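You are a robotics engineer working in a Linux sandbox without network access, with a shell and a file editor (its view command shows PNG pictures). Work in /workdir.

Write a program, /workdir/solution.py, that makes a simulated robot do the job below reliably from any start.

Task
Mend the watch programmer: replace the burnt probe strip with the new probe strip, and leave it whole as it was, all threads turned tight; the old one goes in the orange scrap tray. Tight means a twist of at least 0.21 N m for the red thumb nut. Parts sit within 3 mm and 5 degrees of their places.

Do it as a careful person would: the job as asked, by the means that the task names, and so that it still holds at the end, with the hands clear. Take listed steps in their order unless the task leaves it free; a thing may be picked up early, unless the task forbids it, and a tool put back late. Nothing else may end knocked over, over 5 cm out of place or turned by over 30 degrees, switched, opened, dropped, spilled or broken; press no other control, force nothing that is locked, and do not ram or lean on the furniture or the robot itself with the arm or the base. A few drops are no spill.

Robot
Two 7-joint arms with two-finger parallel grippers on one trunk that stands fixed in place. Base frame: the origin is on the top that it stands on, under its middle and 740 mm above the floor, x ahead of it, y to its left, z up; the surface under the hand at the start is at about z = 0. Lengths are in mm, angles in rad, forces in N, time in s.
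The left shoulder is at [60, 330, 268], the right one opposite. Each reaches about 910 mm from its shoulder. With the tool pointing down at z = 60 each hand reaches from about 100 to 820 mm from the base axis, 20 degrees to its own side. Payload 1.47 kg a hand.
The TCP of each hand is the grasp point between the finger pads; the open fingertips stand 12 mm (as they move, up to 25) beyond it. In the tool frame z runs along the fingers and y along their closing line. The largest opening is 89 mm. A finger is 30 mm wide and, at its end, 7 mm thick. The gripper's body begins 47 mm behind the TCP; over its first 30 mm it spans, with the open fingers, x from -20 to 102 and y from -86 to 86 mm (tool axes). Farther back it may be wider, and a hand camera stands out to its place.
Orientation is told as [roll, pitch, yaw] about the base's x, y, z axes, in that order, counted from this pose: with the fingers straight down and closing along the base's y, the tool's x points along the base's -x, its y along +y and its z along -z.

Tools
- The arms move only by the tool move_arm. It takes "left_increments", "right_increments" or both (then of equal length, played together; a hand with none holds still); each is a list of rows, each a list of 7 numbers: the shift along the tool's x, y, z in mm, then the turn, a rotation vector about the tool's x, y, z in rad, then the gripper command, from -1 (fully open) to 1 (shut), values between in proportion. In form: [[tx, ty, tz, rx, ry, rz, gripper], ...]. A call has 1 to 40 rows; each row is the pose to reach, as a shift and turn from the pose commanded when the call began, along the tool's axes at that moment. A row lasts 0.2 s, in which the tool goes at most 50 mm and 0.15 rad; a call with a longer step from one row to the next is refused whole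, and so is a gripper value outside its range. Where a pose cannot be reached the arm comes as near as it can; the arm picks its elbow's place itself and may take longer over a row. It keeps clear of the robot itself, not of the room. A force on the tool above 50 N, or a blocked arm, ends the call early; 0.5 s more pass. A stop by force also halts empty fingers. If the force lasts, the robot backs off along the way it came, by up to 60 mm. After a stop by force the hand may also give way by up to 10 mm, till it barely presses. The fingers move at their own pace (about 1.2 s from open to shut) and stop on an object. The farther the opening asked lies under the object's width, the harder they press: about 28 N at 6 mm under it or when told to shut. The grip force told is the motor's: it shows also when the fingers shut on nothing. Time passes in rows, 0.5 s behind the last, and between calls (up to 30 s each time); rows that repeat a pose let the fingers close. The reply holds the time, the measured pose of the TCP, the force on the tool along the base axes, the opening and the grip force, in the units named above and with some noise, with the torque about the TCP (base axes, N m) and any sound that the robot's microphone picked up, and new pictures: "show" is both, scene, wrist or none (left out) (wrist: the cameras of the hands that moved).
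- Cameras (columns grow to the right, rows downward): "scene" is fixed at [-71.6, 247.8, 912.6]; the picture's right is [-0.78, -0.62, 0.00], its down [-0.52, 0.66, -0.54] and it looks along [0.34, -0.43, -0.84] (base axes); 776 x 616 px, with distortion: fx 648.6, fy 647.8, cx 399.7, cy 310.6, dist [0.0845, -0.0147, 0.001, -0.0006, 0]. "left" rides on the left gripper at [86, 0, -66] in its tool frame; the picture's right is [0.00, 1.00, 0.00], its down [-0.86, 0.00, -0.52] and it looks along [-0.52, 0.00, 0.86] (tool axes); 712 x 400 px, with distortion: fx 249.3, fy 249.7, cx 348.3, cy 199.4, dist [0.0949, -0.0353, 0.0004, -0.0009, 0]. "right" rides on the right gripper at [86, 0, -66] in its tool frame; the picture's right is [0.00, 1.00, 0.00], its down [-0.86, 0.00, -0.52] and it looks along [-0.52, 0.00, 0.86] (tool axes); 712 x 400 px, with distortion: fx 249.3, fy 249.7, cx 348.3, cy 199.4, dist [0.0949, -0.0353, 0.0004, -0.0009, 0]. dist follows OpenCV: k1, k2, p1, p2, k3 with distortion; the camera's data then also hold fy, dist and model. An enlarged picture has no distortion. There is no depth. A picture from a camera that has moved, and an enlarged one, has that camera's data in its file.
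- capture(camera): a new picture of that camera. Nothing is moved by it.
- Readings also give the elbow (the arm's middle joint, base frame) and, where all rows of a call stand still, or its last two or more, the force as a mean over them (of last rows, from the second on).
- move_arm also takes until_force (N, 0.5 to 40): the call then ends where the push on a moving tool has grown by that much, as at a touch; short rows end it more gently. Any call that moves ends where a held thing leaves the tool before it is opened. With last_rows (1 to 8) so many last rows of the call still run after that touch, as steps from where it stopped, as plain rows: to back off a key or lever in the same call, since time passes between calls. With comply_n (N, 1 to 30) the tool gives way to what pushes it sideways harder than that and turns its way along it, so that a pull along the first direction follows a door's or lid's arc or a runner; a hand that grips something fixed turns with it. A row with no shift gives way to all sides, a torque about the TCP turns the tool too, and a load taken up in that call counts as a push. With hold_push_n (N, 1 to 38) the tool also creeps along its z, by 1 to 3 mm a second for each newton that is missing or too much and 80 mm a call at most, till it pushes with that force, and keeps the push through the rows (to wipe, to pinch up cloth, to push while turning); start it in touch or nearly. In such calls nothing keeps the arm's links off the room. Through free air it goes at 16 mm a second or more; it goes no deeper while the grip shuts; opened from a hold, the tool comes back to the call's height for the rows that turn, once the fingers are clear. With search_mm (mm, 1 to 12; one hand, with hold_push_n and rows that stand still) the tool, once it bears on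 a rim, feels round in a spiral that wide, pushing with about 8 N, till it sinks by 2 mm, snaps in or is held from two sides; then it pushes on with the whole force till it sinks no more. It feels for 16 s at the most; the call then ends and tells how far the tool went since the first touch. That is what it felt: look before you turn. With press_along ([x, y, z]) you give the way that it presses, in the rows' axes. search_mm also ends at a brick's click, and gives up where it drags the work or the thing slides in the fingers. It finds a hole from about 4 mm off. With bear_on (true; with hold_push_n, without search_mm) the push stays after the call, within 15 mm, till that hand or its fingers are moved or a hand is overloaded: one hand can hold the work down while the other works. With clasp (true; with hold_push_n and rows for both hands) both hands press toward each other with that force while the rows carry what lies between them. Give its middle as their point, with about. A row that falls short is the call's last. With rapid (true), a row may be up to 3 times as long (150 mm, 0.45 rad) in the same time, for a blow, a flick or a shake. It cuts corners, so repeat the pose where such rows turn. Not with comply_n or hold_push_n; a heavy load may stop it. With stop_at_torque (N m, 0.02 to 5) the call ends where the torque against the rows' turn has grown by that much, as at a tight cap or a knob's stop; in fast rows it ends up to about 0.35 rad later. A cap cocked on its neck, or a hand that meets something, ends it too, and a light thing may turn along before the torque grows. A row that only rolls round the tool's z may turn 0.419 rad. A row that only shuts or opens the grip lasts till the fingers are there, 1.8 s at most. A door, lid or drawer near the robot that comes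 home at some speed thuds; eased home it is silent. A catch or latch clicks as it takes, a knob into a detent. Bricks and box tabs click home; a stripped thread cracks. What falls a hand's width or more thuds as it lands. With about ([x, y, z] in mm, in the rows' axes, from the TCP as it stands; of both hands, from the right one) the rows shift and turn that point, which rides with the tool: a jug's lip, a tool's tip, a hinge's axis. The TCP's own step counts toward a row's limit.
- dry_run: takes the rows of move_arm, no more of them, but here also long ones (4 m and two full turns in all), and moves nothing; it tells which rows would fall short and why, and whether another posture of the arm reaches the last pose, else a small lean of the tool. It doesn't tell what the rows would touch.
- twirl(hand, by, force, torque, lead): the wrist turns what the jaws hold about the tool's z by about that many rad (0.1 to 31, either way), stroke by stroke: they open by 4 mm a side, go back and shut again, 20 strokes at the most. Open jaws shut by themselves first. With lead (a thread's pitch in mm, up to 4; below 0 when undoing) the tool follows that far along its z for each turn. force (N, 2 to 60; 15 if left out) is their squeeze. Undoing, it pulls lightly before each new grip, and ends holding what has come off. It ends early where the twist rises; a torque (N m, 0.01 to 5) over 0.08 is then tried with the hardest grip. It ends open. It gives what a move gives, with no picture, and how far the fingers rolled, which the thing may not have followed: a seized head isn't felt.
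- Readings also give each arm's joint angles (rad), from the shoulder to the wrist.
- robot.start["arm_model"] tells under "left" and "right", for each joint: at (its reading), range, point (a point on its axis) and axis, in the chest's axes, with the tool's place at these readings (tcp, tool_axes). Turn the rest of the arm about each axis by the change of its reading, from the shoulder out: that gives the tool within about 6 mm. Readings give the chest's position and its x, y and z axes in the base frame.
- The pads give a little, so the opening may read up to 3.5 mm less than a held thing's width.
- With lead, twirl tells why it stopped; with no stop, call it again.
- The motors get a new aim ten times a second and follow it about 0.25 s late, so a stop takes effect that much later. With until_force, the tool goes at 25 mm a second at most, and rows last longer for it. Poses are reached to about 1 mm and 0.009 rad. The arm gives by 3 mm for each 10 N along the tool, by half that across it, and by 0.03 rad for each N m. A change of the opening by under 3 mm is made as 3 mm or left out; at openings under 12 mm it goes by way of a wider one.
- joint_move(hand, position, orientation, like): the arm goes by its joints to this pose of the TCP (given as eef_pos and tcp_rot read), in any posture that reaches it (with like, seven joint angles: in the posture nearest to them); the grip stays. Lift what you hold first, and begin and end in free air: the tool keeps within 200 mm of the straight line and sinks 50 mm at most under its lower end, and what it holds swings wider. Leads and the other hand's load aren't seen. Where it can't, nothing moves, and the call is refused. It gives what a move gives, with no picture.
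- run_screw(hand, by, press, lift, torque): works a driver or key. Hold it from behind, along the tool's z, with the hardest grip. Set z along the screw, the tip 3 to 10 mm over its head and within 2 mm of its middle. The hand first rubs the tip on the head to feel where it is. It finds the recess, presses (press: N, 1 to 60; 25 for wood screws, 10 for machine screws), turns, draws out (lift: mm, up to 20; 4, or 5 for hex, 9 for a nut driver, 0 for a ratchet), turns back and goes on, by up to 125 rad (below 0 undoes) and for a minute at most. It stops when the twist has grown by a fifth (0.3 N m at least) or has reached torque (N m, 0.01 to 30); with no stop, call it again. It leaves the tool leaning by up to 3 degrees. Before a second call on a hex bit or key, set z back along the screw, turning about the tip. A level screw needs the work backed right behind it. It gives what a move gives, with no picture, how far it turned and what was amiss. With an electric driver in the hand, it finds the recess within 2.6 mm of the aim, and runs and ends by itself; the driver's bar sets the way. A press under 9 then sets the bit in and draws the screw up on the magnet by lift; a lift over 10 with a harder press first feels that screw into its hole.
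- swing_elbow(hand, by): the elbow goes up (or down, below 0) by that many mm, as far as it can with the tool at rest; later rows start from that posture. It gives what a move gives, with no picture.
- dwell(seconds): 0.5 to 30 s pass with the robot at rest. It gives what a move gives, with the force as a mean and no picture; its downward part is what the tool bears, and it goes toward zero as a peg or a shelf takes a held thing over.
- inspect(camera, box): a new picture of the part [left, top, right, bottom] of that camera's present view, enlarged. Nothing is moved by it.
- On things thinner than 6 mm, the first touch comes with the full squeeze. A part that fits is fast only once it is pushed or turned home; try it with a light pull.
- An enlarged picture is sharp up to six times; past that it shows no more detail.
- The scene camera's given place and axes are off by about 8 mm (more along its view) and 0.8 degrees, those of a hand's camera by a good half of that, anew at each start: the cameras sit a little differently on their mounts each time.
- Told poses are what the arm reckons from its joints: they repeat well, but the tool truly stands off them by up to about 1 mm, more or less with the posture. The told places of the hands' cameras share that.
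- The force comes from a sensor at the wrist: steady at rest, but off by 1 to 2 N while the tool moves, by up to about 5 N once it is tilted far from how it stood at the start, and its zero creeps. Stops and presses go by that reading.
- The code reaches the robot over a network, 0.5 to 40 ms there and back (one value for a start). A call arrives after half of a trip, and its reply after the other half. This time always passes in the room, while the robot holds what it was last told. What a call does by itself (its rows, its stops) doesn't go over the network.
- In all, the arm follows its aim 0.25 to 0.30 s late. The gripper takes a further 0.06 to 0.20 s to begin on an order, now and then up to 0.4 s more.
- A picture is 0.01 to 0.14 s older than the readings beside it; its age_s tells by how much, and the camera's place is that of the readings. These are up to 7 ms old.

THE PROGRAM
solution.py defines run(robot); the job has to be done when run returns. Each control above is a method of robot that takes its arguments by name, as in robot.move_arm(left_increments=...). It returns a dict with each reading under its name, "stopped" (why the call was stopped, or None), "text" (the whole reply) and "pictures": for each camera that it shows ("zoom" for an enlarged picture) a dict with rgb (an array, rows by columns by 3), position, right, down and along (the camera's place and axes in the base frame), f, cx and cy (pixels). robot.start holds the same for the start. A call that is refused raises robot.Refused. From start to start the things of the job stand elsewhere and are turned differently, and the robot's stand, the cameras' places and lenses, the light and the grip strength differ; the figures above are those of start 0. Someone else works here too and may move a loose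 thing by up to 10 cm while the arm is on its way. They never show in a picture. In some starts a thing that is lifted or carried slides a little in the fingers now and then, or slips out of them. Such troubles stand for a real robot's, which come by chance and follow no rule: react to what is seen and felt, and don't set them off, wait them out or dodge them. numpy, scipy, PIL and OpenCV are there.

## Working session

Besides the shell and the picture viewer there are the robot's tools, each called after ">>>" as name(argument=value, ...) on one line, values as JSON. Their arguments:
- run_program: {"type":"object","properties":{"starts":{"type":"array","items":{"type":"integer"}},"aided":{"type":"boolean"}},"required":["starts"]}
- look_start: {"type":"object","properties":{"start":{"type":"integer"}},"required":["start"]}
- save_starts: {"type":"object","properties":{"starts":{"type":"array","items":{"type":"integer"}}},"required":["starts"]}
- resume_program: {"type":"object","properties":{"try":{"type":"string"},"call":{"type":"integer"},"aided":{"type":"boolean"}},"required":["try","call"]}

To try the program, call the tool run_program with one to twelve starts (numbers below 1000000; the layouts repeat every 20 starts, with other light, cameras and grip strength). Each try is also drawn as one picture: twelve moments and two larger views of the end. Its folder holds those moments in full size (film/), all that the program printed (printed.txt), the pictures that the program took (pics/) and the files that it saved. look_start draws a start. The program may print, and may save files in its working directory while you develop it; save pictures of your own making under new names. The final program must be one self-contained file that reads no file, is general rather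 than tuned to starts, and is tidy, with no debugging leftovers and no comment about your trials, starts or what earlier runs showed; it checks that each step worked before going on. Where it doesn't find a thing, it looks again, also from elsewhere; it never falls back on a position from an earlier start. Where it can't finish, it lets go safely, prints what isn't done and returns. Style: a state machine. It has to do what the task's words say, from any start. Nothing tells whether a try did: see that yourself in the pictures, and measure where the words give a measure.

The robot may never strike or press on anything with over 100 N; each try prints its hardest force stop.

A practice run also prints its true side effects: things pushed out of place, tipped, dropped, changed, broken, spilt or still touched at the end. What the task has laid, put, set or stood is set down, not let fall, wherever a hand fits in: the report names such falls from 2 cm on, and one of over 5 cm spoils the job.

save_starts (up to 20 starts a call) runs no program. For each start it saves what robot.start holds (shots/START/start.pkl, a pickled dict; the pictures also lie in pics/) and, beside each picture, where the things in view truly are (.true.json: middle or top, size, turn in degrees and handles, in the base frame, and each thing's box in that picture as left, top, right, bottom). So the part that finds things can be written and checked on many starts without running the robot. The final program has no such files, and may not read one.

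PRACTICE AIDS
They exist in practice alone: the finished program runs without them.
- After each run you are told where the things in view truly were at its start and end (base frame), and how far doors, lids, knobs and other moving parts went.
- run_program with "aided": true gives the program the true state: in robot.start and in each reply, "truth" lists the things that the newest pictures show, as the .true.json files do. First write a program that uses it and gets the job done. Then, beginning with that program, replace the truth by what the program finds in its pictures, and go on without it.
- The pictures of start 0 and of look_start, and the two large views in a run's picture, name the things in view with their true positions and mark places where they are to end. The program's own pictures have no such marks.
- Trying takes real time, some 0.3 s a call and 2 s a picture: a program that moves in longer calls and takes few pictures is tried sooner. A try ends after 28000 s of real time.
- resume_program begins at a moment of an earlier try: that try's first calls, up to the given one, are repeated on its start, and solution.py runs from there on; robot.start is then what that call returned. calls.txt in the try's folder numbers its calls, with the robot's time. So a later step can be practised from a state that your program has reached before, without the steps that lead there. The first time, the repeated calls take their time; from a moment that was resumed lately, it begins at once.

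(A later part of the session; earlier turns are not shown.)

```bash
cd /workdir && cat src/50_arm.py src/55_wrench.py src/60_planning.py
```

```text
# ---------------------------------------------------------------- arms

def line(start, end, step=45.0, angle=0.14):
    """Poses from start to end, evenly spaced."""
    way = inverse(start) @ end
    six = np.r_[way[:3, 3], rotvec(way[:3, :3])]
    count = int(np.ceil(max(np.linalg.norm(six[:3]) / step, np.linalg.norm(six[3:]) / angle, 1e-6)))
    return [start @ nudge(six * (k + 1) / count) for k in range(count)]


def finger_length(opening):
    """How far the fingertips stand beyond the TCP."""
    return np.interp(opening, (30, 40, 55, 70, 89), (25, 24.2, 21.7, 18.5, 12))


class Arm:
    """One arm with its gripper and camera. pose is where it is, aim where it was told to be."""

    ROWS = 40
    GIVE = 0.35     # mm for each N along the tool

    def __init__(self, robot, side):
        model = robot.start["arm_model"][side]
        self.robot, self.side = robot, side
        self.base = np.add(model["point"][0], robot.start["chest position"])[:2]
        self.mirror = np.sign(model["axis"][0][2])
        self.camera = Camera()
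        self.opening = WIDE_OPEN
        self.beyond = []    # poses that it fell short of
        self.read(robot.start)
        self.aim = self.pose
        first = View(robot.start["pictures"][side], self.camera)
        self.mount = inverse(self.pose) @ first.told

    def read(self, reply):
        def reading(name):
            return np.array(reply[f"{self.side}_{name}"], float)

        self.pose = frame(reading("eef_pos"), Rotation.from_euler("xyz", reading("tcp_rot")).as_matrix() @ TOOL_AT_ZERO)
        self.force = reading("mean force" if f"{self.side}_mean force" in reply else "wrist_force")
        self.torque = reading("ft_torque")
        self.width = float(reading("grip_width"))
        self.is_wound_up = abs(reading("joint angles")[2]) > 1.5

    def bearing(self, poses):
        """The direction from the arm's base to these poses."""
        return np.arctan2(poses[..., 1, 3] - self.base[1], poses[..., 0, 3] - self.base[0])

    def roll(self, poses):
        """The turn of the last joint at these poses: zero with the camera facing away from the base."""
        return wrap(np.arctan2(poses[..., 1, 0], poses[..., 0, 0]) - self.bearing(poses))

    def rows(self, poses, openings):
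        rows, last = [], np.zeros(3)
        for pose, opening in zip(poses, openings):
            way = inverse(self.aim) @ pose
            vector = rotvec(way[:3, :3])
            longer = vector * (1 - 2 * np.pi / max(np.linalg.norm(vector), 1e-9))
            last = min(vector, longer, key=lambda choice: np.linalg.norm(choice - last))
            rows.append(np.round([*way[:3, 3], *last, 1 - 2 * opening / WIDE_OPEN], 5).tolist())
        return {f"{self.side}_increments": rows}

    def follow(self, poses, openings=None, **stops):
        """Go through the poses, one a row. Tells whether one of the stops ended the move."""
        openings = openings or [self.opening] * len(poses)
        for first in range(0, len(poses), self.ROWS):
            batch = slice(first, first + self.ROWS)
            reply = self.robot.move_arm(**self.rows(poses[batch], openings[batch]), **stops)
            self.read(reply)
            self.aim, self.opening = poses[batch][-1], openings[batch][-1]
            stopped, short = reply["stopped"], "out of reach" in reply["text"]
            if stopped or (short and np.abs(self.aim - self.pose).max() > 3):
                self.aim = self.pose
                if not stopped:
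                    self.beyond.append(poses[-1])
                    raise OutOfReach(f"the {self.side} arm falls short")
                if "left the tool" in stopped:
                    raise Slipped(f"it slipped out of the {self.side} hand")
                if not stops:
                    raise Setback(stopped)
                return True
        return False

    def venture(self, poses):
        """Go through the poses; where the arm falls short, come back the same way."""
        trail = [self.aim] + poses
        try:
            self.follow(poses)
        except OutOfReach:
            last = int(np.argmin([np.linalg.norm((pose - self.pose)[:3] * (150, 150, 150, 1)) for pose in trail]))
            self.follow(line(self.aim, trail[last]) + trail[last::-1])
            raise

    def glide(self, goal, step=45.0, rest=0, **stops):
        return self.follow(line(self.aim, goal, step) + [goal] * rest, **stops)

    def settle(self, goal):
        """Go to a pose in free air, and take out what the arm falls short of it."""
        self.glide(goal, step=20, rest=1)
        for _ in range(2):
            miss = inverse(goal) @ self.pose
            if np.abs(miss[:2, 3]).max() < 0.35 and np.abs(rotvec(miss[:3, :3])).max() < 0.003:
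                break
            self.aim = self.pose
            self.glide(goal, rest=1)

    def sink(self, level, step, force):
        """Go straight down to a level, past what only rubs, till something bears the tool up."""
        before = self.pose[2, 3]
        while before > level + 1 and self.glide(at_height(self.aim, level), step, until_force=force):
            if self.pose[2, 3] > before - 1:
                return
            before = self.pose[2, 3]

    def feel_in(self, push, reach):
        """Bear down and feel round in a spiral till the held thing sinks in."""
        if not self.follow([self.aim] * 3, hold_push_n=push, search_mm=reach):
            self.aim = raised(self.pose, -self.GIVE * push)

    def feel_play(self, start, reach):
        """Lean the held thing to four sides against what it sits in. Gives the pose in the middle of its play."""
        middle = start
        for way in (shift(x=reach), shift(y=reach)):
            ends = []
            for side in (way, inverse(way)):
                self.glide(middle @ side, step=reach, rest=1)
                ends.append(inverse(middle) @ self.pose)
            middle = middle @ flat(*np.mean(ends, 0)[:2, 3], 0, np.mean([heading(end) for end in ends]))
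        return middle

    def grip(self, opening):
        self.follow([self.aim], [opening])

    def jump(self, goal):
        """Go by the joints, into the posture with the elbow straight above the arm."""
        like = [self.mirror * self.bearing(goal), 0, 0, 2.0, 0, 1.2, -self.mirror * self.roll(goal)]
        orientation = Rotation.from_matrix(goal[:3, :3] @ TOOL_AT_ZERO).as_euler("xyz")
        reply = self.robot.joint_move(hand=self.side, position=goal[:3, 3].tolist(),
                                      orientation=orientation.tolist(), like=[float(angle) for angle in like])
        self.read(reply)
        self.aim = self.pose if reply["stopped"] else goal
        if reply["stopped"]:
            raise Setback(reply["stopped"])

    def try_out(self, poses):
        """Make sure, without moving, that the arm can go through these poses."""
        if "fall short" in self.robot.dry_run(**self.rows(poses, [self.opening] * len(poses)))["text"]:
            self.beyond.append(poses[-1])
            raise OutOfReach(f"the {self.side} arm would fall short")

    def fingers(self):
        """The fingers as blinds for the hand's camera."""
        inner, tip = self.width / 2, finger_length(self.width) + 2
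        boxes = [((-15, inner - 1, -60), (15, inner + 16, tip)), ((-13, inner + 10, -70), (13, inner + 32, tip - 42))]
        return [(pose, *box) for pose in (self.pose, self.pose @ spin(z=np.pi)) for box in boxes]

    def look(self):
        """A view from the hand's camera, with its place reckoned from the TCP's."""
        view = View(self.robot.capture(camera=self.side)["pictures"][self.side], self.camera, self.fingers())
        self.pose = frame(self.pose[:3, 3], view.told[:3, :3] @ self.mount[:3, :3].T)
        view.told = self.pose @ self.mount
        return view


# ---------------------------------------------------------------- threads

LEAD = 1.25 / (2 * np.pi)    # mm for each rad
THREAD_LENGTH = 7.4          # from where a nut catches down to its seat
STROKE = 2 * np.pi * 4 / 7   # a whole number of the nut's lobes
UNDO, DO_UP = 1, -1
SEATED = 0.12                # N m


class Wrench:
    """A hand that has a thumb nut on its stud. Turns count anticlockwise from above."""

    def __init__(self, arm, nut, seat_height, middle):
        self.arm = arm
        self.axis = nut[:2, 3].copy()
        self.seat_height = seat_height
        self.rise = nut[2, 3] - seat_height
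        self.middle = middle     # of the rolls that the strokes use

    def turn(self, angle, step=0.4, **stops):
        """Turn the nut along its thread. Tells whether one of the stops ended that."""
        arm, start = self.arm, self.arm.aim
        count = int(np.ceil(abs(angle) / step))
        spoke = start[:3, 3] - np.r_[self.axis, 0]
        stopped = arm.follow([frame(apply(flat(*self.axis, LEAD * part, part), spoke), start[:3, :3]) @ spin(z=-part)
                              for part in angle * np.arange(1, count + 1) / count], **stops)
        self.rise += LEAD * (arm.roll(arm.aim) - arm.roll(start))
        self.axis += 0.05 * np.clip(arm.force[:2], -15, 15)
        return stopped

    def regrip(self, sense):
        """Let go, roll back to where a stroke in this sense begins, and take hold again."""
        arm = self.arm
        centred = downward(*self.axis, self.seat_height + self.rise + NUT.grip_height, heading(arm.aim))
        angle = self.middle - sense * STROKE / 2 - arm.roll(centred)
        rolls = [centred @ spin(z=-part) for part in np.linspace(0, angle, int(abs(angle) / 0.4) + 2)]
        poses = [arm.aim, *rolls, rolls[-1]]
        arm.follow(poses, [NUT.size[1] + 12] * (len(poses) - 1) + [NUT.squeeze])
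        if not NUT.is_between(arm.width):
            raise Slipped("the nut is no longer between the fingers")

    def is_fast(self):
        """Pull lightly at the nut, to feel whether its thread holds it."""
        arm, rest, level = self.arm, self.arm.aim, self.arm.pose[2, 3]
        arm.follow([at_height(rest, level + 1.5)] + [at_height(rest, level + 3)] * 3)
        fast = arm.pose[2, 3] < level + 1.0
        arm.follow([rest])
        return fast

    def run_off(self):
        """Undo the nut till its thread no longer holds it."""
        self.turn(UNDO * 0.4, step=0.1)
        self.turn(UNDO * (STROKE - 0.4))
        while self.rise < THREAD_LENGTH or self.is_fast():
            if self.rise > 2 * THREAD_LENGTH:
                raise Setback("the nut doesn't come off its thread")
            self.regrip(UNDO)
            self.turn(UNDO * STROKE)

    def catch(self):
        """With the nut resting on the start of the thread, press lightly and turn till it holds."""
        arm = self.arm
        for push in (4, 7, 10):
            self.rise = THREAD_LENGTH
            arm.follow([at_height(arm.aim, arm.pose[2, 3] - arm.GIVE * push)] * 2)
            if self.turn(DO_UP * STROKE, step=0.3, stop_at_torque=0.3):
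                raise Setback("the nut binds on the start of its thread")
            if self.is_fast():
                return
            self.turn(UNDO * STROKE)
        raise Setback("the nut doesn't catch its thread")

    def run_on(self):
        """Run the nut down to just above its seat; any farther, a nut on its own would tip the bar up."""
        while self.rise > LEAD * STROKE + 0.2:
            self.regrip(DO_UP)
            self.turn(DO_UP * STROKE)

    def seat(self):
        """Run the nut down till it bears."""
        for _ in range(5):
            if self.turn(DO_UP * STROKE, step=0.1, stop_at_torque=SEATED):
                return
            self.regrip(DO_UP)
        raise Setback("the nut doesn't come to bear")

    def tighten(self, twist):
        """Turn on in small steps till the wrist steadily reads this twist. Gives what it reads."""
        readings = [0.0, 0.0]
        self.regrip(DO_UP)
        for _ in range(int(STROKE / 0.05)):
            self.turn(DO_UP * 0.05)
            readings.append(self.arm.torque[2])
            if np.median(readings[-3:]) >= twist:
                break
        return float(np.median(readings[-3:]))


# ---------------------------------------------------------------- room to move in

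CARRY_FLOOR = 24.0
MARGIN = 9.0
PITCH_RANGE = (-0.25, 1.15)    # of a hand at the table
BASE_BOX, TRAY_BOX = ((-140, -55, 0), (140, 55, 35)), ((-130, -60, 0), (130, 60, 34))
WRIST = 250.0    # behind the TCP
HANDS_APART, STAND_OFF = 70.0, 120.0    # in a hand-over: along the part, and before they meet


def hand_balls(opening):
    """The hand as balls (x, y, z, radius) in the tool's frame."""
    half, tip = opening / 2, finger_length(opening)
    one_side = [(-7, half + 4, tip - 6, 6), (7, half + 4, tip - 6, 6), (0, half + 9, tip - 26, 16),
                (0, half + 16, -30, 22), (0, half + 18, -66, 24), (0, 35, -100, 42)]
    middle = [(84, 0, -68, 24), (55, 0, -95, 28), (0, 0, -70, 24), (0, 0, -150, 52), (0, 0, -210, 70), (0, 0, -270, 90)]
    return np.array(one_side + [(x, -y, z, r) for x, y, z, r in one_side] + middle, float)


def pitched(angle):
    """A tool pose that has a small part on the table between its pads, pitched by the angle with the camera rising."""
    height = 2 + 25 * np.cos(angle) + 15 * abs(np.sin(angle))
    return shift(-16 * np.sin(angle), 0, height) @ spin(x=np.pi) @ spin(y=angle)


def load_balls(kind, held):
    points = apply(held, kind.underside)
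    return np.column_stack([points, np.zeros(len(points))])


def clearance(poses, balls, obstacles):
    """For each pose, the least gap between the balls and the obstacles (pose, low, high, rounding)."""
    centres = (poses[:, :3, :3] @ balls[:, :3].T + poses[:, :3, 3:]).transpose(1, 0, 2).astype(np.float32)
    gaps = np.full(centres.shape[1:], np.inf, np.float32)
    for pose, low, high, rounding in obstacles:
        back = inverse(pose @ shift(*np.add(low, high) / 2)).astype(np.float32)
        local = np.tensordot(back[:3, :3], centres, 1) + back[:3, 3, None, None]
        outside = np.maximum(np.abs(local) - np.subtract(high, low).astype(np.float32)[:, None, None] / 2, 0)
        gaps = np.minimum(gaps, np.sqrt((outside ** 2).sum(0)) - rounding)
    return (gaps - balls[:, 3]).min(1)


def lowest_free(poses, floor, balls, obstacles):
    """How far each pose has to be raised, from floor on, for the balls to clear the obstacles; infinite if in vain."""
    need = np.full(len(poses), np.inf)
    for z in np.r_[np.arange(floor, floor + 130, 6.0), np.arange(floor + 130, 420, 20.0)]:
        left = np.flatnonzero(np.isinf(need))
        if len(left):
            need[left[clearance(raised(poses[left], z), balls, obstacles) > MARGIN]] = z
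    return need


def nearest_reach(z):
    """How near to its own base a hand gets with its fingers down."""
    return np.interp(z, (25, 60, 120), (185, 172, 155))


class Room:
    """What stands on the table, and which poses and ways are good for the arms."""

    def __init__(self, arms, parts):
        self.arms, self.parts = arms, parts
        self.device = self.tray = self.leaflet = None
        self.chart = Chart()
        self.bare = self.inland = None
        self.walls = []
        self.taken = []      # boxes on the table, each with the only part that may still be put there

    def other(self, arm):
        return self.arms[arm is self.arms[0]]

    def place_under(self, pose):
        for place, centre, half in ((Place.SEAT, self.device, (139, 54)), (Place.TRAY, self.tray, (130, 60))):
            if np.all(np.abs((inverse(centre) @ pose)[:2, 3]) < half):
                return place
        return Place.TABLE

    def map_table(self, views):
        """Note how far each cell is from anything that isn't bare table, and from the table's outline."""
        bare = np.any([self.chart.paint(view, brown, 0) > 0.5 for view in views], 0)
        bare = ndimage.binary_opening(ndimage.binary_closing(bare, border_value=1), iterations=3)
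        labels, _ = ndimage.label(bare)
        table = labels == np.bincount(labels[bare]).argmax()
        outline = cv2.fillConvexPoly(np.zeros(bare.shape, np.uint8),
                                     cv2.convexHull(cv2.findNonZero(table.astype(np.uint8))), 1)
        self.bare, self.inland = (ndimage.distance_transform_edt(mask) * self.chart.cell for mask in (table, outline))
        (_, right, _), (back, _, _) = np.percentile(self.chart.points[table], (0.2, 99.8), axis=0)
        self.walls = [(frame(), low, np.add(low, 4000), 0)
                      for low in ((back, -2000, -2000), (-2000, right - 4000, -2000))]

    def fixtures(self):
        """The leaflet, the camera stand, the arms' columns and the walls behind and to the right of the table."""
        half = LEAFLET_WIDTH / 2 + 6
        boxes = [(self.leaflet @ spin(x=LEAFLET_LEAN), (-half, 0, -170), (half, LEAFLET_SLOPE + 10, 0), 5),
                 (frame(), (0, 0, 0), (0, 0, 700), 48), (frame(), (0, 0, 150), (0, 0, 200), 70)]
        for arm in self.arms:
            boxes += [(shift(*arm.base), (0, 0, 0), (0, 0, 300), 48), (shift(*arm.base), (0, 0, 270), (0, 0, 300), 85)]
        return boxes + self.walls

    def things(self, but=None, at=None):
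        """The low things, but for one part and for what makes up the place that the hand is at."""
        passed = [but]
        if at is Place.SEAT and but.carrier:
            passed, at = [but, but.carrier], None
        elif at in (Place.SEAT, Place.TRAY):
            passed += [part for part in self.parts if part.place is at]
        boxes = [(part.pose, *part.kind.box, 0) for part in self.parts if part not in passed and part.pose is not None]
        if at is not Place.SEAT:
            boxes += [(self.device, *BASE_BOX, 0), (self.device, (-160, -9, 0), (160, 9, 9), 0)]
            boxes += [(self.device, (x - 9, -9, 0), (x + 9, 9, STUD_TOP), 0) for x in (-STUD_X, STUD_X)]
        return boxes + (hollow(self.tray, *TRAY_BOX, 3) if at is Place.TRAY else [(self.tray, *TRAY_BOX, 0)])

    def blinds(self, but=None, at=None):
        return [box[:3] for box in self.fixtures()[:1] + self.walls + self.things(but, at)]

    def volume(self, centre, views, part):
        """The space round a place that a part is sought in."""
        others = self.fixtures() + [(each.pose @ each.kind.lie(each.lean), *solid) for each in self.parts
                                    if each is not part and each.pose is not None for solid in each.kind.shape.solids]
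        return Volume(centre, views, others + [(self.device, *BASE_BOX)] + hollow(self.tray, *TRAY_BOX, 10),
                      others + hollow(self.device, *BASE_BOX, 2) + hollow(self.tray, *TRAY_BOX, 17))

    def likelihood(self, kind, stance, lean):
        """How well a way to lie agrees with what is under the part."""
        feet = apply(stance, kind.underside)
        on_base = is_within(feet * (1, 1, 0) + UP, [(self.device, (-134, -50, 0), (134, 50, 35))])
        gaps = feet[:, 2] - 35 * on_base
        is_sunk, is_afloat = gaps.min() < -4 - 0.3 * np.ptp(feet[:, 2]), gaps.min() > 6 and not on_base.any()
        return (0.8 if lean else 1.0) * (0.3 if is_sunk else 0.6 if is_afloat else 1.0)

    def strain(self, arm, poses, opening, obstacles):
        """How awkward each pose is for the arm; infinite where it is out of reach or the hand has no room."""
        places = (poses @ shift(z=-WRIST))[:, :2, 3]
        other = self.other(arm)
        reach, roll = np.linalg.norm(places - arm.base, axis=1), np.abs(arm.roll(poses))
        from_other, from_stand = np.linalg.norm(places - other.base, axis=1), np.linalg.norm(places, axis=1)
        gap = clearance(poses, hand_balls(opening), obstacles)
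        cost = (4 * ramp(reach, 260, 150) ** 2 + 3 * ramp(reach, 480, 700) ** 2 + 2 * ramp(roll, 1.5, 2.7) ** 2
                + 4 * ramp(from_other, 290, 160) ** 2 + 3 * ramp(from_stand, 190, 110) ** 2 + 3 * ramp(gap, 25, 0) ** 2)
        for pose in arm.beyond:
            cost += 6 * ((np.linalg.norm(poses[:, :3, 3] - pose[:3, 3], axis=1) < 60) & (poses[:, :2, 1] @ pose[:2, 1] > 0.8))
        possible = ((reach > nearest_reach(poses[:, 2, 3])) & (reach < 700) & (roll < 2.7)
                    & (places[:, 0] > 60) & (from_other > 160) & (from_stand > 110) & (gap > 1))
        return np.where(possible, cost, np.inf)

    def route(self, arm, start, goal, balls, but=None):
        """The lowest and shortest way from start to goal: what it costs, and its waypoints. None if there is none."""
        rolls, chord = (arm.roll(start), arm.roll(goal)), (goal - start)[:2, 3]
        shares = np.linspace(0, 1, int(max(apart(start, goal) / 22, abs(rolls[1] - rolls[0]) / 0.14)) + 2)
        ways = []
        for bulge, delay in itertools.product((0, -0.2, 0.2, -0.45, 0.45), (1.0, 2.5, 0.4)):
            spokes = (start[:2, 3] - arm.base + np.outer(shares, chord)
                      + np.outer(bulge * np.sin(np.pi * shares), (-chord[1], chord[0])))
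            reach = np.linalg.norm(spokes, axis=1)
            least, most = (np.interp(shares, (0, 0.3, 0.7, 1), (reach[0], limit, limit, reach[-1])) for limit in (210, 600))
            spokes *= (np.clip(reach, least, most) / reach)[:, None]
            azimuths = np.arctan2(spokes[:, 1], spokes[:, 0]) + rolls[0] + (rolls[1] - rolls[0]) * shares ** delay
            ways.append([downward(*place, 0, azimuth) for place, azimuth in zip(arm.base + spokes, azimuths)])
        ways, depth = np.array(ways), (balls[:, 2] + balls[:, 3]).max()
        floor = np.interp(shares, (0, 1), (start[2, 3], goal[2, 3])) if but is None else goal[2, 3] * (shares == 1)
        need = lowest_free(ways.reshape(-1, 4, 4), CARRY_FLOOR + depth, balls, self.fixtures() + self.things(but))
        need = ndimage.maximum_filter1d(need.reshape(len(ways), -1), 3, axis=1)
        need = np.maximum(need, np.maximum(floor, min(start[2, 3], goal[2, 3])))
        ways[:, :, 2, 3] = np.minimum(np.maximum.accumulate(need, 1), np.maximum.accumulate(need[:, ::-1], 1)[:, ::-1])
        ways = ways[np.isfinite(need).all(1)]
        if not len(ways):
            return None
        strides = np.linalg.norm(np.diff(ways[:, :, :3, 3], axis=1), axis=2) + 150 * np.linalg.norm(np.diff(ways[:, :, :2, 0], axis=1), axis=2) / 2
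        costs = (strides * (ways[:, 1:, 2, 3] - depth + 30)).sum(1) / 20000
        return costs.min(), [*ways[costs.argmin()], goal]

    def parking(self, arm, part, held, start):
        """Poses of the part on bare table with room round it, and what each costs from the tool's start."""
        places = self.chart.points[::4, ::4].reshape(-1, 3)
        places = places[(self.chart.at(self.bare, places) > 30) & (self.chart.at(self.inland, places) > 90)
                        & (np.linalg.norm(places - start[:3, 3], axis=1) < 480)]
        poses = np.repeat([spin(z=heading(self.device) + yaw) for yaw in np.arange(16) * np.pi / 8], len(places), 0)
        poses[:, :3, 3] = np.tile(places, (16, 1))
        load = load_balls(part.kind, frame())
        feet = np.einsum("nij,mj->nmi", poses[:, :3, :3], load[:, :3]) + poses[:, None, :3, 3]
        poses = poses[self.chart.at(self.bare, feet).min(1) > 14]
        obstacles = self.fixtures() + self.things(part) + [box for owner, box in self.taken if owner is not part]
        elbow_room = clearance(poses, load, obstacles)
        poses, elbow_room = poses[elbow_room > 26], elbow_room[elbow_room > 26]
        tools = poses @ inverse(held)
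        way = np.linalg.norm(tools[:, :2, 3] - start[:2, 3], axis=1) + 80 * np.abs(arm.roll(tools) - arm.roll(start))
        behind = apply(inverse(self.leaflet), poses[:, :3, 3])[:, 1]
        cost = self.strain(arm, tools, part.opening, obstacles) + ramp(elbow_room, 50, 25) + 3 * ramp(behind, -60, 60)
        if part.kind.is_small and part.lean:
            cost += self.strain(arm, poses @ pitched(PITCH_RANGE[0]), part.opening, obstacles) + np.abs(arm.roll(poses))
        return poses, cost + way / 250

    def drags(self, arm, part):
        """The best way to draw a part into the open with the fingertips on its top: what it costs, and two poses."""
        kind, stance = part.kind, part.pose
        top = apply(kind.lie(part.lean), list(itertools.product(*zip(*kind.box))))[:, 2].max()
        things = self.things(part, Place.TRAY)
        beside = [box for box in things if apply(box[0], box[2])[2] > stance[2, 3] + 4]
        body = load_balls(kind, stance @ shift(z=5))
        best = (np.inf, None, None)
        for direction in np.arange(12) * np.pi / 6:
            pulls = np.array([shift(far * np.cos(direction), far * np.sin(direction)) for far in (0, 20, 40)])
            before, midway, after = clearance(pulls, body, self.fixtures() + beside)
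            for x, azimuth in itertools.product((0, 0.35, -0.35), heading(stance) + np.arange(8) * np.pi / 4):
                tools = pulls @ downward(*apply(stance, (x * kind.size[0] * (not kind.is_small), 0, top + 27)), azimuth)
                cost = self.strain(arm, tools, 0, self.fixtures() + things).max() + 5 * abs(x) - min(after, 40) / 4
                if before <= midway < after and cost < best[0]:
                    best = (cost, tools[0], tools[-1])
        return best

    def meeting(self, giver, grip):
        """The giver's pose for a hand-over between the arms, where grip is the taker's pose in its tool's frame.

        Both tools tilt alike, each with its wrist toward its own arm.
        """
        taker, side = self.other(giver), np.sign(giver.base[1])
        offers = np.array([flat(x, 0, z, yaw) @ spin(x=-side * tilt(grip) / 2) @ downward(0, 0, 0, facing)
                           for x in (280, 340) for z in range(180, 460, 40) for yaw in (-0.3, 0, 0.3)
                           for facing in (0, np.pi)])
        offers = offers[(offers @ grip)[:, 2, 2] < 0.3]
        cost = offers[:, 2, 3] / 100 + sum(self.strain(arm, poses @ shift(z=back), WIDE_OPEN, self.fixtures())
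                                           for arm, poses in ((giver, offers), (taker, offers @ grip))
                                           for back in (0, -STAND_OFF))
        if np.isinf(cost.min()):
            raise OutOfReach("there is no room for a hand-over")
        return offers[cost.argmin()]
```

```bash
cd /workdir && sed -n 1,430p src/70_job.py
```

```text
# ---------------------------------------------------------------- the job

TRANSIT = 350.0          # the TCP's height for moves over the leaflet
PARKED, LOOKOUTS = 620.0, (480.0, 580.0, 400.0)
TRAY_FLOOR = 4.0
HEAD_DOWN = 2.6          # a nut that leans more can be righted from any side
NEARLY_SHUT = 3.0
STUD_NECK = 16.0         # a stud's threaded end; below it the stud is thicker
IN_HAND = (3, 1, 3, 0.002, 0.03, 0.01)    # how far a part may shift and turn between the pads
TIGHT = 0.35             # N m; the job asks for 0.21
SETBACKS_A_STEP, PLANS_A_STEP = 7, 16
ALL_ROUND = (-2.1, -0.7, 0.7, 2.1)
NUT_IN_HAND = (1.5, 1.5, 1.0, 0.01, 0.01, 0.1)
PROBES = ([(0, 0), (1, 0), (-1, 0), (0, 1), (0, -1), (2, 0), (-2, 0)],
          [(0, 0), (1.2, 1.2), (-1.2, -1.2), (-1.2, 1.2), (1.2, -1.2), (0, 2), (0, -2)])


class State(enum.Enum):
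    SURVEY = enum.auto()
    CALIBRATE = enum.auto()
    ALLOT = enum.auto()
    NEXT = enum.auto()
    COUNT = enum.auto()
    PLAN = enum.auto()
    SIGHT = enum.auto()
    GRASP = enum.auto()
    PICK_UP = enum.auto()
    DRAG = enum.auto()
    TURN_OVER = enum.auto()
    UNSCREW = enum.auto()
    LIFT = enum.auto()
    CARRY = enum.auto()
    ENTER = enum.auto()
    CENTRE = enum.auto()
    LOWER = enum.auto()
    SCREW = enum.auto()
    TIGHTEN = enum.auto()
    RELEASE = enum.auto()
    VERIFY = enum.auto()
    RECOVER = enum.auto()
    FIND = enum.auto()
    SEARCH = enum.auto()
    INSPECT = enum.auto()
    WITHDRAW = enum.auto()
    END = enum.auto()


class Job:
    """The state machine. Each state is the method of its name, and gives the next state."""

    def __init__(self, robot):
        self.robot = robot
        self.arms = [Arm(robot, "left"), Arm(robot, "right")]
        self.scene_camera = Camera()
        first, second = (Part(f"{side} thumb nut", NUT, shift(x, 0, 84), Place.SEAT)
                         for side, x in (("left", -STUD_X), ("right", STUD_X)))
        self.bar = bar = Part("clamp bar", BAR, shift(z=66), Place.SEAT)
        self.plate = plate = Part("nest plate", PLATE, shift(z=47), Place.SEAT)
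        burnt = Part("burnt probe strip", BURNT_STRIP, shift(z=35), Place.SEAT)
        self.new = Part("new probe strip", STRIP, shift(z=35), Place.TABLE)
        self.modules = [Part(f"watch module {k}", MODULE, shift(x, 0, 8), Place.SEAT, plate)
                        for k, x in enumerate(NESTS_X, 1)]
        self.room = Room(self.arms, [first, second, bar, plate, burnt, self.new, *self.modules])
        self.steps = [Step(part, Place.TABLE) for part in (first, second, bar, plate)] + [Step(burnt, Place.TRAY)]
        self.steps += [Step(part, Place.SEAT) for part in (self.new, plate, bar, first, second)]
        # The bar rocks on the modules, so the nuts are drawn up in turns, with the bar level.
        self.steps += [Step(second, Place.SEAT, SEATED, slack=0.8), Step(first, Place.SEAT, SEATED),
                       Step(second, Place.SEAT, TIGHT), Step(first, Place.SEAT, TIGHT)]
        self.views = []
        self.device_for = {}     # the programmer's pose as each arm reckons it
        self.parked = set()
        self.lost = []           # parts that have to be looked for
        self.shaken = False      # whether something has fallen since the modules were last seen in their nests
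        self.setbacks = self.plans = 0
        self.arm = self.part = self.target = None
        self.held = None         # the part's pose in the tool's frame
        self.seen = None         # the same as the camera makes it out, which is a little off in height and pitch
        self.clarity = 0.0       # the share of its edges that the camera made out then
        self.goal = None         # the pose that it is to be brought to
        self.holding = False

    def run(self):
        state = State.SURVEY
        while state is not State.END:
            state = self.advance(state)

    def advance(self, state):
        try:
            return getattr(self, state.name.lower())()
        except (Setback, self.robot.Refused) as trouble:
            print(f"Setback in {state.name}: {trouble}")
            self.setbacks += 1
            if isinstance(trouble, Slipped) and self.holding:
                self.part.pose, self.holding, self.shaken = self.arm.pose @ self.held, False, True
                if self.part is self.plate:
                    self.plate.kind = BARE_PLATE
            return State.END if state is State.WITHDRAW or self.setbacks > 2 * SETBACKS_A_STEP else State.RECOVER

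    # ------------------------------------------------------------ getting about

    @staticmethod
    def lookout(arm, z):
        """A pose high before the arm's base, with the camera looking down on the table."""
        return downward(*arm.base, z, 0) @ shift(x=210) @ spin(y=0.4)

    def above(self, arm, pose):
        """The pose at the height for long moves that lies nearest to straight above this one."""
        spoke = pose[:2, 3] - arm.base
        place = arm.base + spoke * np.clip(np.linalg.norm(spoke), 200, 560) / np.linalg.norm(spoke)
        return downward(*place, TRANSIT, heading(pose))

    def park(self, arm):
        if arm not in self.parked:
            if arm.aim[2, 3] < TRANSIT - 5:
                clear = at_height(arm.aim, max(arm.aim[2, 3], 200))
                with contextlib.suppress(OutOfReach):
                    arm.follow(line(arm.aim, clear) + line(clear, self.above(arm, arm.aim)))
            arm.jump(self.lookout(arm, PARKED))
            self.parked.add(arm)

    def travel(self, goal):
        """Bring the working hand to a pose in free air, with the other arm out of the way."""
        self.park(self.room.other(self.arm))
        if self.arm.is_wound_up and not self.holding:
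            self.park(self.arm)
        self.steer(self.arm, goal)

    def steer(self, arm, goal):
        if arm in self.parked:
            self.parked.remove(arm)
            arm.jump(self.above(arm, goal))
        load, balls = self.part if self.holding and arm is self.arm else None, hand_balls(arm.opening)
        if load:
            balls = np.vstack([balls, load_balls(load.kind, self.held)])
        way = self.room.route(arm, arm.aim, goal, balls, load)
        if way is None:
            raise OutOfReach(f"the {arm.side} hand has no clear way")
        legs = zip([arm.aim] + way[1], way[1])
        arm.venture([pose for leg in legs for pose in line(*leg, 30 if load else 45, 0.145)] + [goal])

    def easiest(self, poses, reluctance=0.7):
        """Of these poses in free air the one that suits the working arm best, the earlier the better; or None."""
        cost = self.room.strain(self.arm, np.array(poses), self.arm.opening, self.room.fixtures())
        cost += reluctance * np.arange(len(poses))
        return poses[cost.argmin()] if np.isfinite(cost.min()) else None

    def scene(self):
        return View(self.robot.capture(camera="scene")["pictures"]["scene"], self.scene_camera)

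    def overview(self, z):
        """Pictures of the whole table from both hands at this height, and from the scene camera."""
        views = []
        for arm in sorted(self.arms, key=lambda each: each is not self.arm):
            self.park(arm)
        for arm in self.arms:
            arm.jump(self.lookout(arm, z))
            arm.glide(arm.aim)
            views.append(arm.look())
            arm.jump(self.lookout(arm, PARKED))
        views.append(self.scene())
        for view in views:
            if view.camera.table is None:
                view.camera.table = table_colour(view)
        return views

    def views_from(self, choices):
        """The working hand's views, each from the easiest of some poses, as far as it reaches them."""
        views = []
        for poses in choices:
            if (pose := self.easiest(poses)) is not None:
                with contextlib.suppress(OutOfReach):
                    self.travel(pose)
                    views.append(self.arm.look())
        return views

    def views_round(self, centre, rolls):
        """Views of a place from above, one for each roll."""
        azimuths = self.arm.bearing(centre) + np.array(rolls)
        return self.views_from([downward(*centre[:2, 3], z, azimuth) @ shift(x) for x in (60, 30, 0, -30)]
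                               for azimuth, z in zip(azimuths, itertools.cycle((230, 190))))

    def views_close(self):
        """Views straight down on the nuts, from where the hand will be when it brings the long parts."""
        ends = [self.room.device @ spin(z=side) for side in (0, np.pi)]
        poses = [downward(*(end @ shift(x=40))[:2, 3], 135, heading(end)) for end in ends]
        return self.views_from([pose] for pose in sorted(poses, key=self.arm.roll, reverse=True))

    # ------------------------------------------------------------ getting to know the table

    def survey(self):
        """Find the programmer, the leaflet, the tray and the new strip."""
        room, self.views = self.room, []
        for z in LOOKOUTS:
            self.views += self.overview(z)
            score, device = NUT_PAIR.find(self.views, room.chart)
            room.device = device if inverse(device)[1, 3] < 0 else device @ spin(z=np.pi)
            if min(score, self.find_surroundings()) > 0.35:
                return State.CALIBRATE
        raise Setback("not all things of the job are in sight")

    def find_surroundings(self):
        room = self.room
        hand_views = [view for view in self.views if view.camera is not self.scene_camera]
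        leaflet_score, room.leaflet = find_leaflet(hand_views, room.device)
        tray_score, room.tray = TRAY_BLOT.find(self.views, room.chart)
        strip_score, self.new.pose = STRIP.blot.find(self.views, room.chart, blinds=room.blinds(self.new))
        room.map_table(self.views)
        return min(leaflet_score, tray_score, strip_score)

    def calibrate(self):
        """Each hand looks at the programmer from all round, to learn how its camera sits and where the studs are."""
        room = self.room
        for self.arm in [arm for arm in self.arms if arm not in self.device_for]:
            views = self.views_round(room.device, np.array(ALL_ROUND) + 0.15 * self.setbacks)
            if len(views) < 2:
                raise Setback(f"the {self.arm.side} hand can't look at the programmer")
            self.arm.camera.error = np.zeros(6)
            pose, share = calibrate(views, room.device, self.arm.camera)
            if share < 0.5:
                raise Setback(f"the {self.arm.side} camera doesn't make out the programmer")
            room.device = pose
            self.device_for[self.arm], _ = refine(whole_shape(), pose, views + 2 * self.views_close(),
                                                  (3, 3, 0, 0, 0, 0.02), camera=self.arm.camera)
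            print("   near", self.arm.camera.error[:3], (1000 * self.arm.camera.error[3:]).round(), self.device_for[self.arm][:2, 3], heading(self.device_for[self.arm]))
        scene = self.views[-1]
        score, seen = NUT_PAIR.find([scene], Chart.around(room.device, 200))
        if score > 0.5:
            scene.camera.error[:3] += (room.device - seen)[:3, 3] @ scene.told[:3, :3]
        self.find_surroundings()
        for part in room.parts:
            if part.place is Place.SEAT and not part.carrier:
                part.pose = room.device @ part.seat
        return State.ALLOT

    def allot(self):
        """Keep the nearest free places on the table for the long parts."""
        for self.part in (self.plate, self.bar):
            if self.choose_grip(Place.TABLE):
                self.room.taken.append((self.part, (self.goal, *self.part.kind.box, 8)))
        return State.NEXT

    # ------------------------------------------------------------ planning a step

    def next(self):
        """Take up the first step that is not done."""
        while self.steps and self.steps[0].done:
            print(f"Done: {self.steps.pop(0)}.")
            self.setbacks = self.plans = 0
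        if not self.steps:
            return State.INSPECT
        self.part = self.lost[0] if self.lost else self.steps[0].part
        if self.lost:
            return State.FIND
        if self.shaken and self.bar.place is Place.TABLE and self.part.place and not self.part.carrier:
            return State.COUNT
        return State.PLAN if self.plans < PLANS_A_STEP else State.WITHDRAW

    def count(self):
        """See whether the modules lie in their nests. Those that don't go back there by way of the table."""
        self.part = plate = self.plate
        views = self.survey_near(plate.pose)
        pose, share = fit(BARE_PLATE, self.pose_for(self.arm), views, (3, 3, 0, 0, 0, 0.02), (2, 2, 0, 0, 0, 0.02))
        if share < FAIR_FIT:
            raise Setback(f"the {plate.name} isn't where it was")
        for module in self.modules:
            module.pose = pose @ module.seat
            seen, share = fit(MODULE, module.pose, views, (1.5, 1.5, 0, 0, 0, 0), (2, 2, 2, 0.1, 0.1, 0.1))
            off = inverse(module.pose) @ seen
            print("   nest %.2f" % share, off[:3, 3], rotvec(off[:3, :3]))
            if share < FAIR_FIT or np.abs(off[:3, 3]).max() > 2.2 or np.linalg.norm(rotvec(off[:3, :3])) > 0.08:
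                module.place = None
                self.lost.append(module)
        self.steps[:0] = [Step(module, place) for place in (Place.TABLE, Place.SEAT) for module in self.lost]
        plate.pose, plate.kind, self.shaken = pose, BARE_PLATE if self.lost else PLATE, bool(self.lost)
        for module in () if self.lost else self.modules:
            module.pose = None
        return State.NEXT

    def seat_for(self, arm):
        return (self.part.carrier.pose if self.part.carrier else self.device_for[arm]) @ self.part.seat

    def pose_for(self, arm):
        return self.seat_for(arm) if self.part.place is Place.SEAT else self.part.pose

    def on_stud(self, pose):
        return self.part.kind is NUT and not self.part.lean and apart(pose, self.room.device @ self.part.seat) < 4

    def is_askew(self):
        """Whether the part lies as it fell, in none of its places."""
        return self.part.place is None and not self.on_stud(self.part.pose)

    def sense(self):
        """Which way the present step turns a nut that is on its stud."""
        return DO_UP if self.steps[0].twist and self.part.place is Place.SEAT else UNDO

    def stroke_window(self, arm):
        """The middle of the best range of rolls for turning the nut on its stud, and what it costs."""
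        middles, seat = np.linspace(-0.8, 0.8, 9), self.seat_for(arm)
        costs = [self.room.strain(arm, np.array([self.at_stud(arm, seat, middle + roll)
                                                 for roll in np.linspace(-STROKE / 2, STROKE / 2, 9)]),
                                  NUT.opening, self.room.fixtures()).max() for middle in middles]
        return middles[np.argmin(costs)], min(costs)

    @staticmethod
    def at_stud(arm, nut, roll):
        return downward(*nut[:2, 3], nut[2, 3] + NUT.grip_height, arm.bearing(nut) + roll)

    def grips(self, arm):
        """The ways to hold the part: its pose in the tool's frame, and what that way costs."""
        kind, lean, pose = self.part.kind, self.part.lean, self.pose_for(arm)
        if self.on_stud(pose):
            roll, cost = self.stroke_window(arm)
            return [(inverse(self.at_stud(arm, pose, roll - self.sense() * STROKE / 2)) @ pose, cost)]
        sides = (np.arange(14) + 0.5) * np.pi / 7 if kind is NUT else np.arange(4 if kind is MODULE and lean else 2) * np.pi / (2 if kind is MODULE and lean else 1)
        if kind.is_small and lean:
            ways = [(spin(z=side) @ pitched(PITCH_RANGE[0]), 0) for side in (sides if lean > HEAD_DOWN else [0])]
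            ways += [(spin(z=side) @ shift(x) @ pitched(0), 5 + abs(x)) for side in np.arange(24) * np.pi / 12
                     for x in (0, 7, -7)]
        else:
            places, height = kind.grip_places, kind.grip_height
            if self.is_askew() and not kind.is_small:
                places = np.array([0, 20, -20, 40, -40]) + HANDS_APART / 2 * bool(self.part.needs_turning_over)
                height = max(height, 26.0 * bool(lean))
            ways = [(spin(z=side) @ shift(x, 0, height) @ spin(x=np.pi), 0.4 * rank)
                    for side in sides for rank, x in enumerate(places)]
        place = self.room.place_under(pose)
        at = None if place is Place.SEAT and self.part.place is not Place.SEAT else place
        obstacles = self.room.fixtures() + self.room.things(self.part, at)
        strains = self.room.strain(arm, np.array([pose @ way for way, _ in ways]), self.part.opening, obstacles)
        return [(inverse(way), cost + strain) for (way, cost), strain in zip(ways, strains)]

    def goals(self, arm, held, start, target):
        """Poses of the part at the target, and what each costs the arm with the part held like this."""
        room, kind = self.room, self.part.kind
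        if target is Place.TABLE:
            poses, costs = room.parking(arm, self.part, held, start)
            return [(poses[k], costs[k]) for k in np.argsort(costs)[:40:4]]
        home = raised(room.tray, TRAY_FLOOR) if target is Place.TRAY else self.seat_for(arm)
        if kind is NUT:
            roll, cost = self.stroke_window(arm)
            return [(flat(*home[:3, 3], heading(self.at_stud(arm, home, roll + STROKE / 2) @ held)), cost)]
        poses = [home @ spin(z=2 * np.pi * k / kind.symmetry) for k in range(kind.symmetry)]
        obstacles = room.fixtures() + room.things(self.part, target)
        return list(zip(poses, room.strain(arm, np.array(poses) @ inverse(held), self.part.opening, obstacles)))

    def choose(self, grips, target):
        """Settle on the one of these grips (arm, held, cost, tool pose) that has the best way to the target."""
        part, best = self.part, np.inf
        options = [(cost + more, arm, held, tool, goal) for arm, held, cost, tool in grips
                   for goal, more in self.goals(arm, held, tool, target) if np.isfinite(more)]
        for cost, arm, held, tool, goal in sorted(options, key=lambda option: option[0]):
            balls = np.vstack([hand_balls(part.kind.size[1]), load_balls(part.kind, held)])
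            if cost < best and (way := self.room.route(arm, tool, goal @ inverse(held), balls, part)):
                if cost + way[0] < best:
                    best, self.arm, self.held, self.goal, self.target = cost + way[0], arm, held, goal, target
        return best < np.inf

    def choose_anew(self, target):
        """With the part in hand, settle on a goal at the target."""
        return self.choose([(self.arm, self.held, 0, self.arm.aim)], target)

    def choose_grip(self, target):
        """Settle on the arm, the grip and the goal at the target. Tells whether there are any."""
        grips = [(arm, held, cost + 0.3 * (arm is not self.arm), self.pose_for(arm) @ inverse(held))
                 for arm in self.arms for held, cost in self.grips(arm) if np.isfinite(cost)]
        grips.sort(key=lambda grip: grip[2])
        return self.choose(grips[:4] if target is Place.TABLE else grips, target)

    def plan(self):
        """A part goes by the table if it lies askew, or if no arm reaches both it and its place."""
        self.plans += 1
        target = Place.TABLE if self.is_askew() and self.steps[0].place is Place.SEAT else self.steps[0].place
        if self.choose_grip(target) or self.choose_grip(Place.TABLE):
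            return State.SIGHT
        if self.part.place is not Place.SEAT:
            return State.DRAG
        raise Setback(f"no hand can take the {self.part.name} to its place")

    # ------------------------------------------------------------ seeing the part

    def hover(self, tool):
        """Where the hand looks from at a part that it grips with this pose: if it can, so that it sees both ends."""
        kind = self.part.kind
        above = raised(downward(*tool[:3, 3], heading(tool)), 50 if kind.is_small else 95)
        best = self.easiest([above @ shift(max(kind.size[0] / 2 - 96 + self.held[0, 3], 0)), above], reluctance=5)
        return above if best is None else best

    def look_twice(self):
        """The hand's view from where it is, and one from a step aside, which gives depth."""
        arm = self.arm
        views = [arm.look()]
        aside = self.easiest([arm.aim @ shift(*step) for step in ((0, 60, -10), (0, -60, -10), (-50, 0, -10))])
        if aside is not None:
            arm.glide(aside, rest=1)
            views.append(arm.look())
        return views

    def locate(self, views, guess, reach=0):
        """The part near the guess in a hand's views, or within reach of it by its colour; None if it isn't there.

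        One view can't tell how high the part lies, so it is taken to lie as high as the guess.
        """
        kind, room, guesses, depth = self.part.kind, self.room, [guess], len(views) > 1
        if reach:
            score, spot = kind.blot.find(views, Chart.around(guess, reach + kind.size[0] / 2),
                                         blinds=room.blinds(self.part, Place.TRAY))
            if score > 0.3 and (apart(spot, guess) > 10 or abs(spot[:3, 0] @ guess[:3, 1]) > 0.06):
                guesses.append(levelled(facing_like(spot, guess), TRAY_FLOOR * (room.place_under(spot) is Place.TRAY)))
        fits = []
        for each in guesses:
            if self.on_stud(each):
                spans, freedom = (1.5, 1.5, 3 * depth, 0, 0, 0), (0.7, 0.7, 3 * depth, 0, 0, 0.1)
            elif each[2, 3] > TRAY_FLOOR + 2:
                spans = (3, 3, 4.5 * depth, 0, 0.035 * depth, 0.012)
                freedom = (2, 2, 3 * depth, 0.02 * depth, 0.02 * depth, 0.02)
            else:
                spans, freedom = (12, 7.5, 0, 0, 0, 0.06 * (kind is not NUT)), (3, 3, 0, 0, 0, 0.1)
            fits.append(fit(kind, each, views, spans, freedom))
        pose, share = max(fits, key=lambda pair: pair[1])
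        return pose if share > GOOD_FIT else None

    def note(self, pose):
        """Keep the part's pose, and the place that it is in with that pose."""
        part, room = self.part, self.room
        place, feet = room.place_under(pose), apply(pose, part.kind.underside)
        floor = TRAY_FLOOR * (place is Place.TRAY)
        is_flat = feet[:, 2].max() < floor + 6 and tilt(pose) < 0.15
        off = apply(inverse(self.seat_for(self.arm)) @ pose, part.kind.ends)
```

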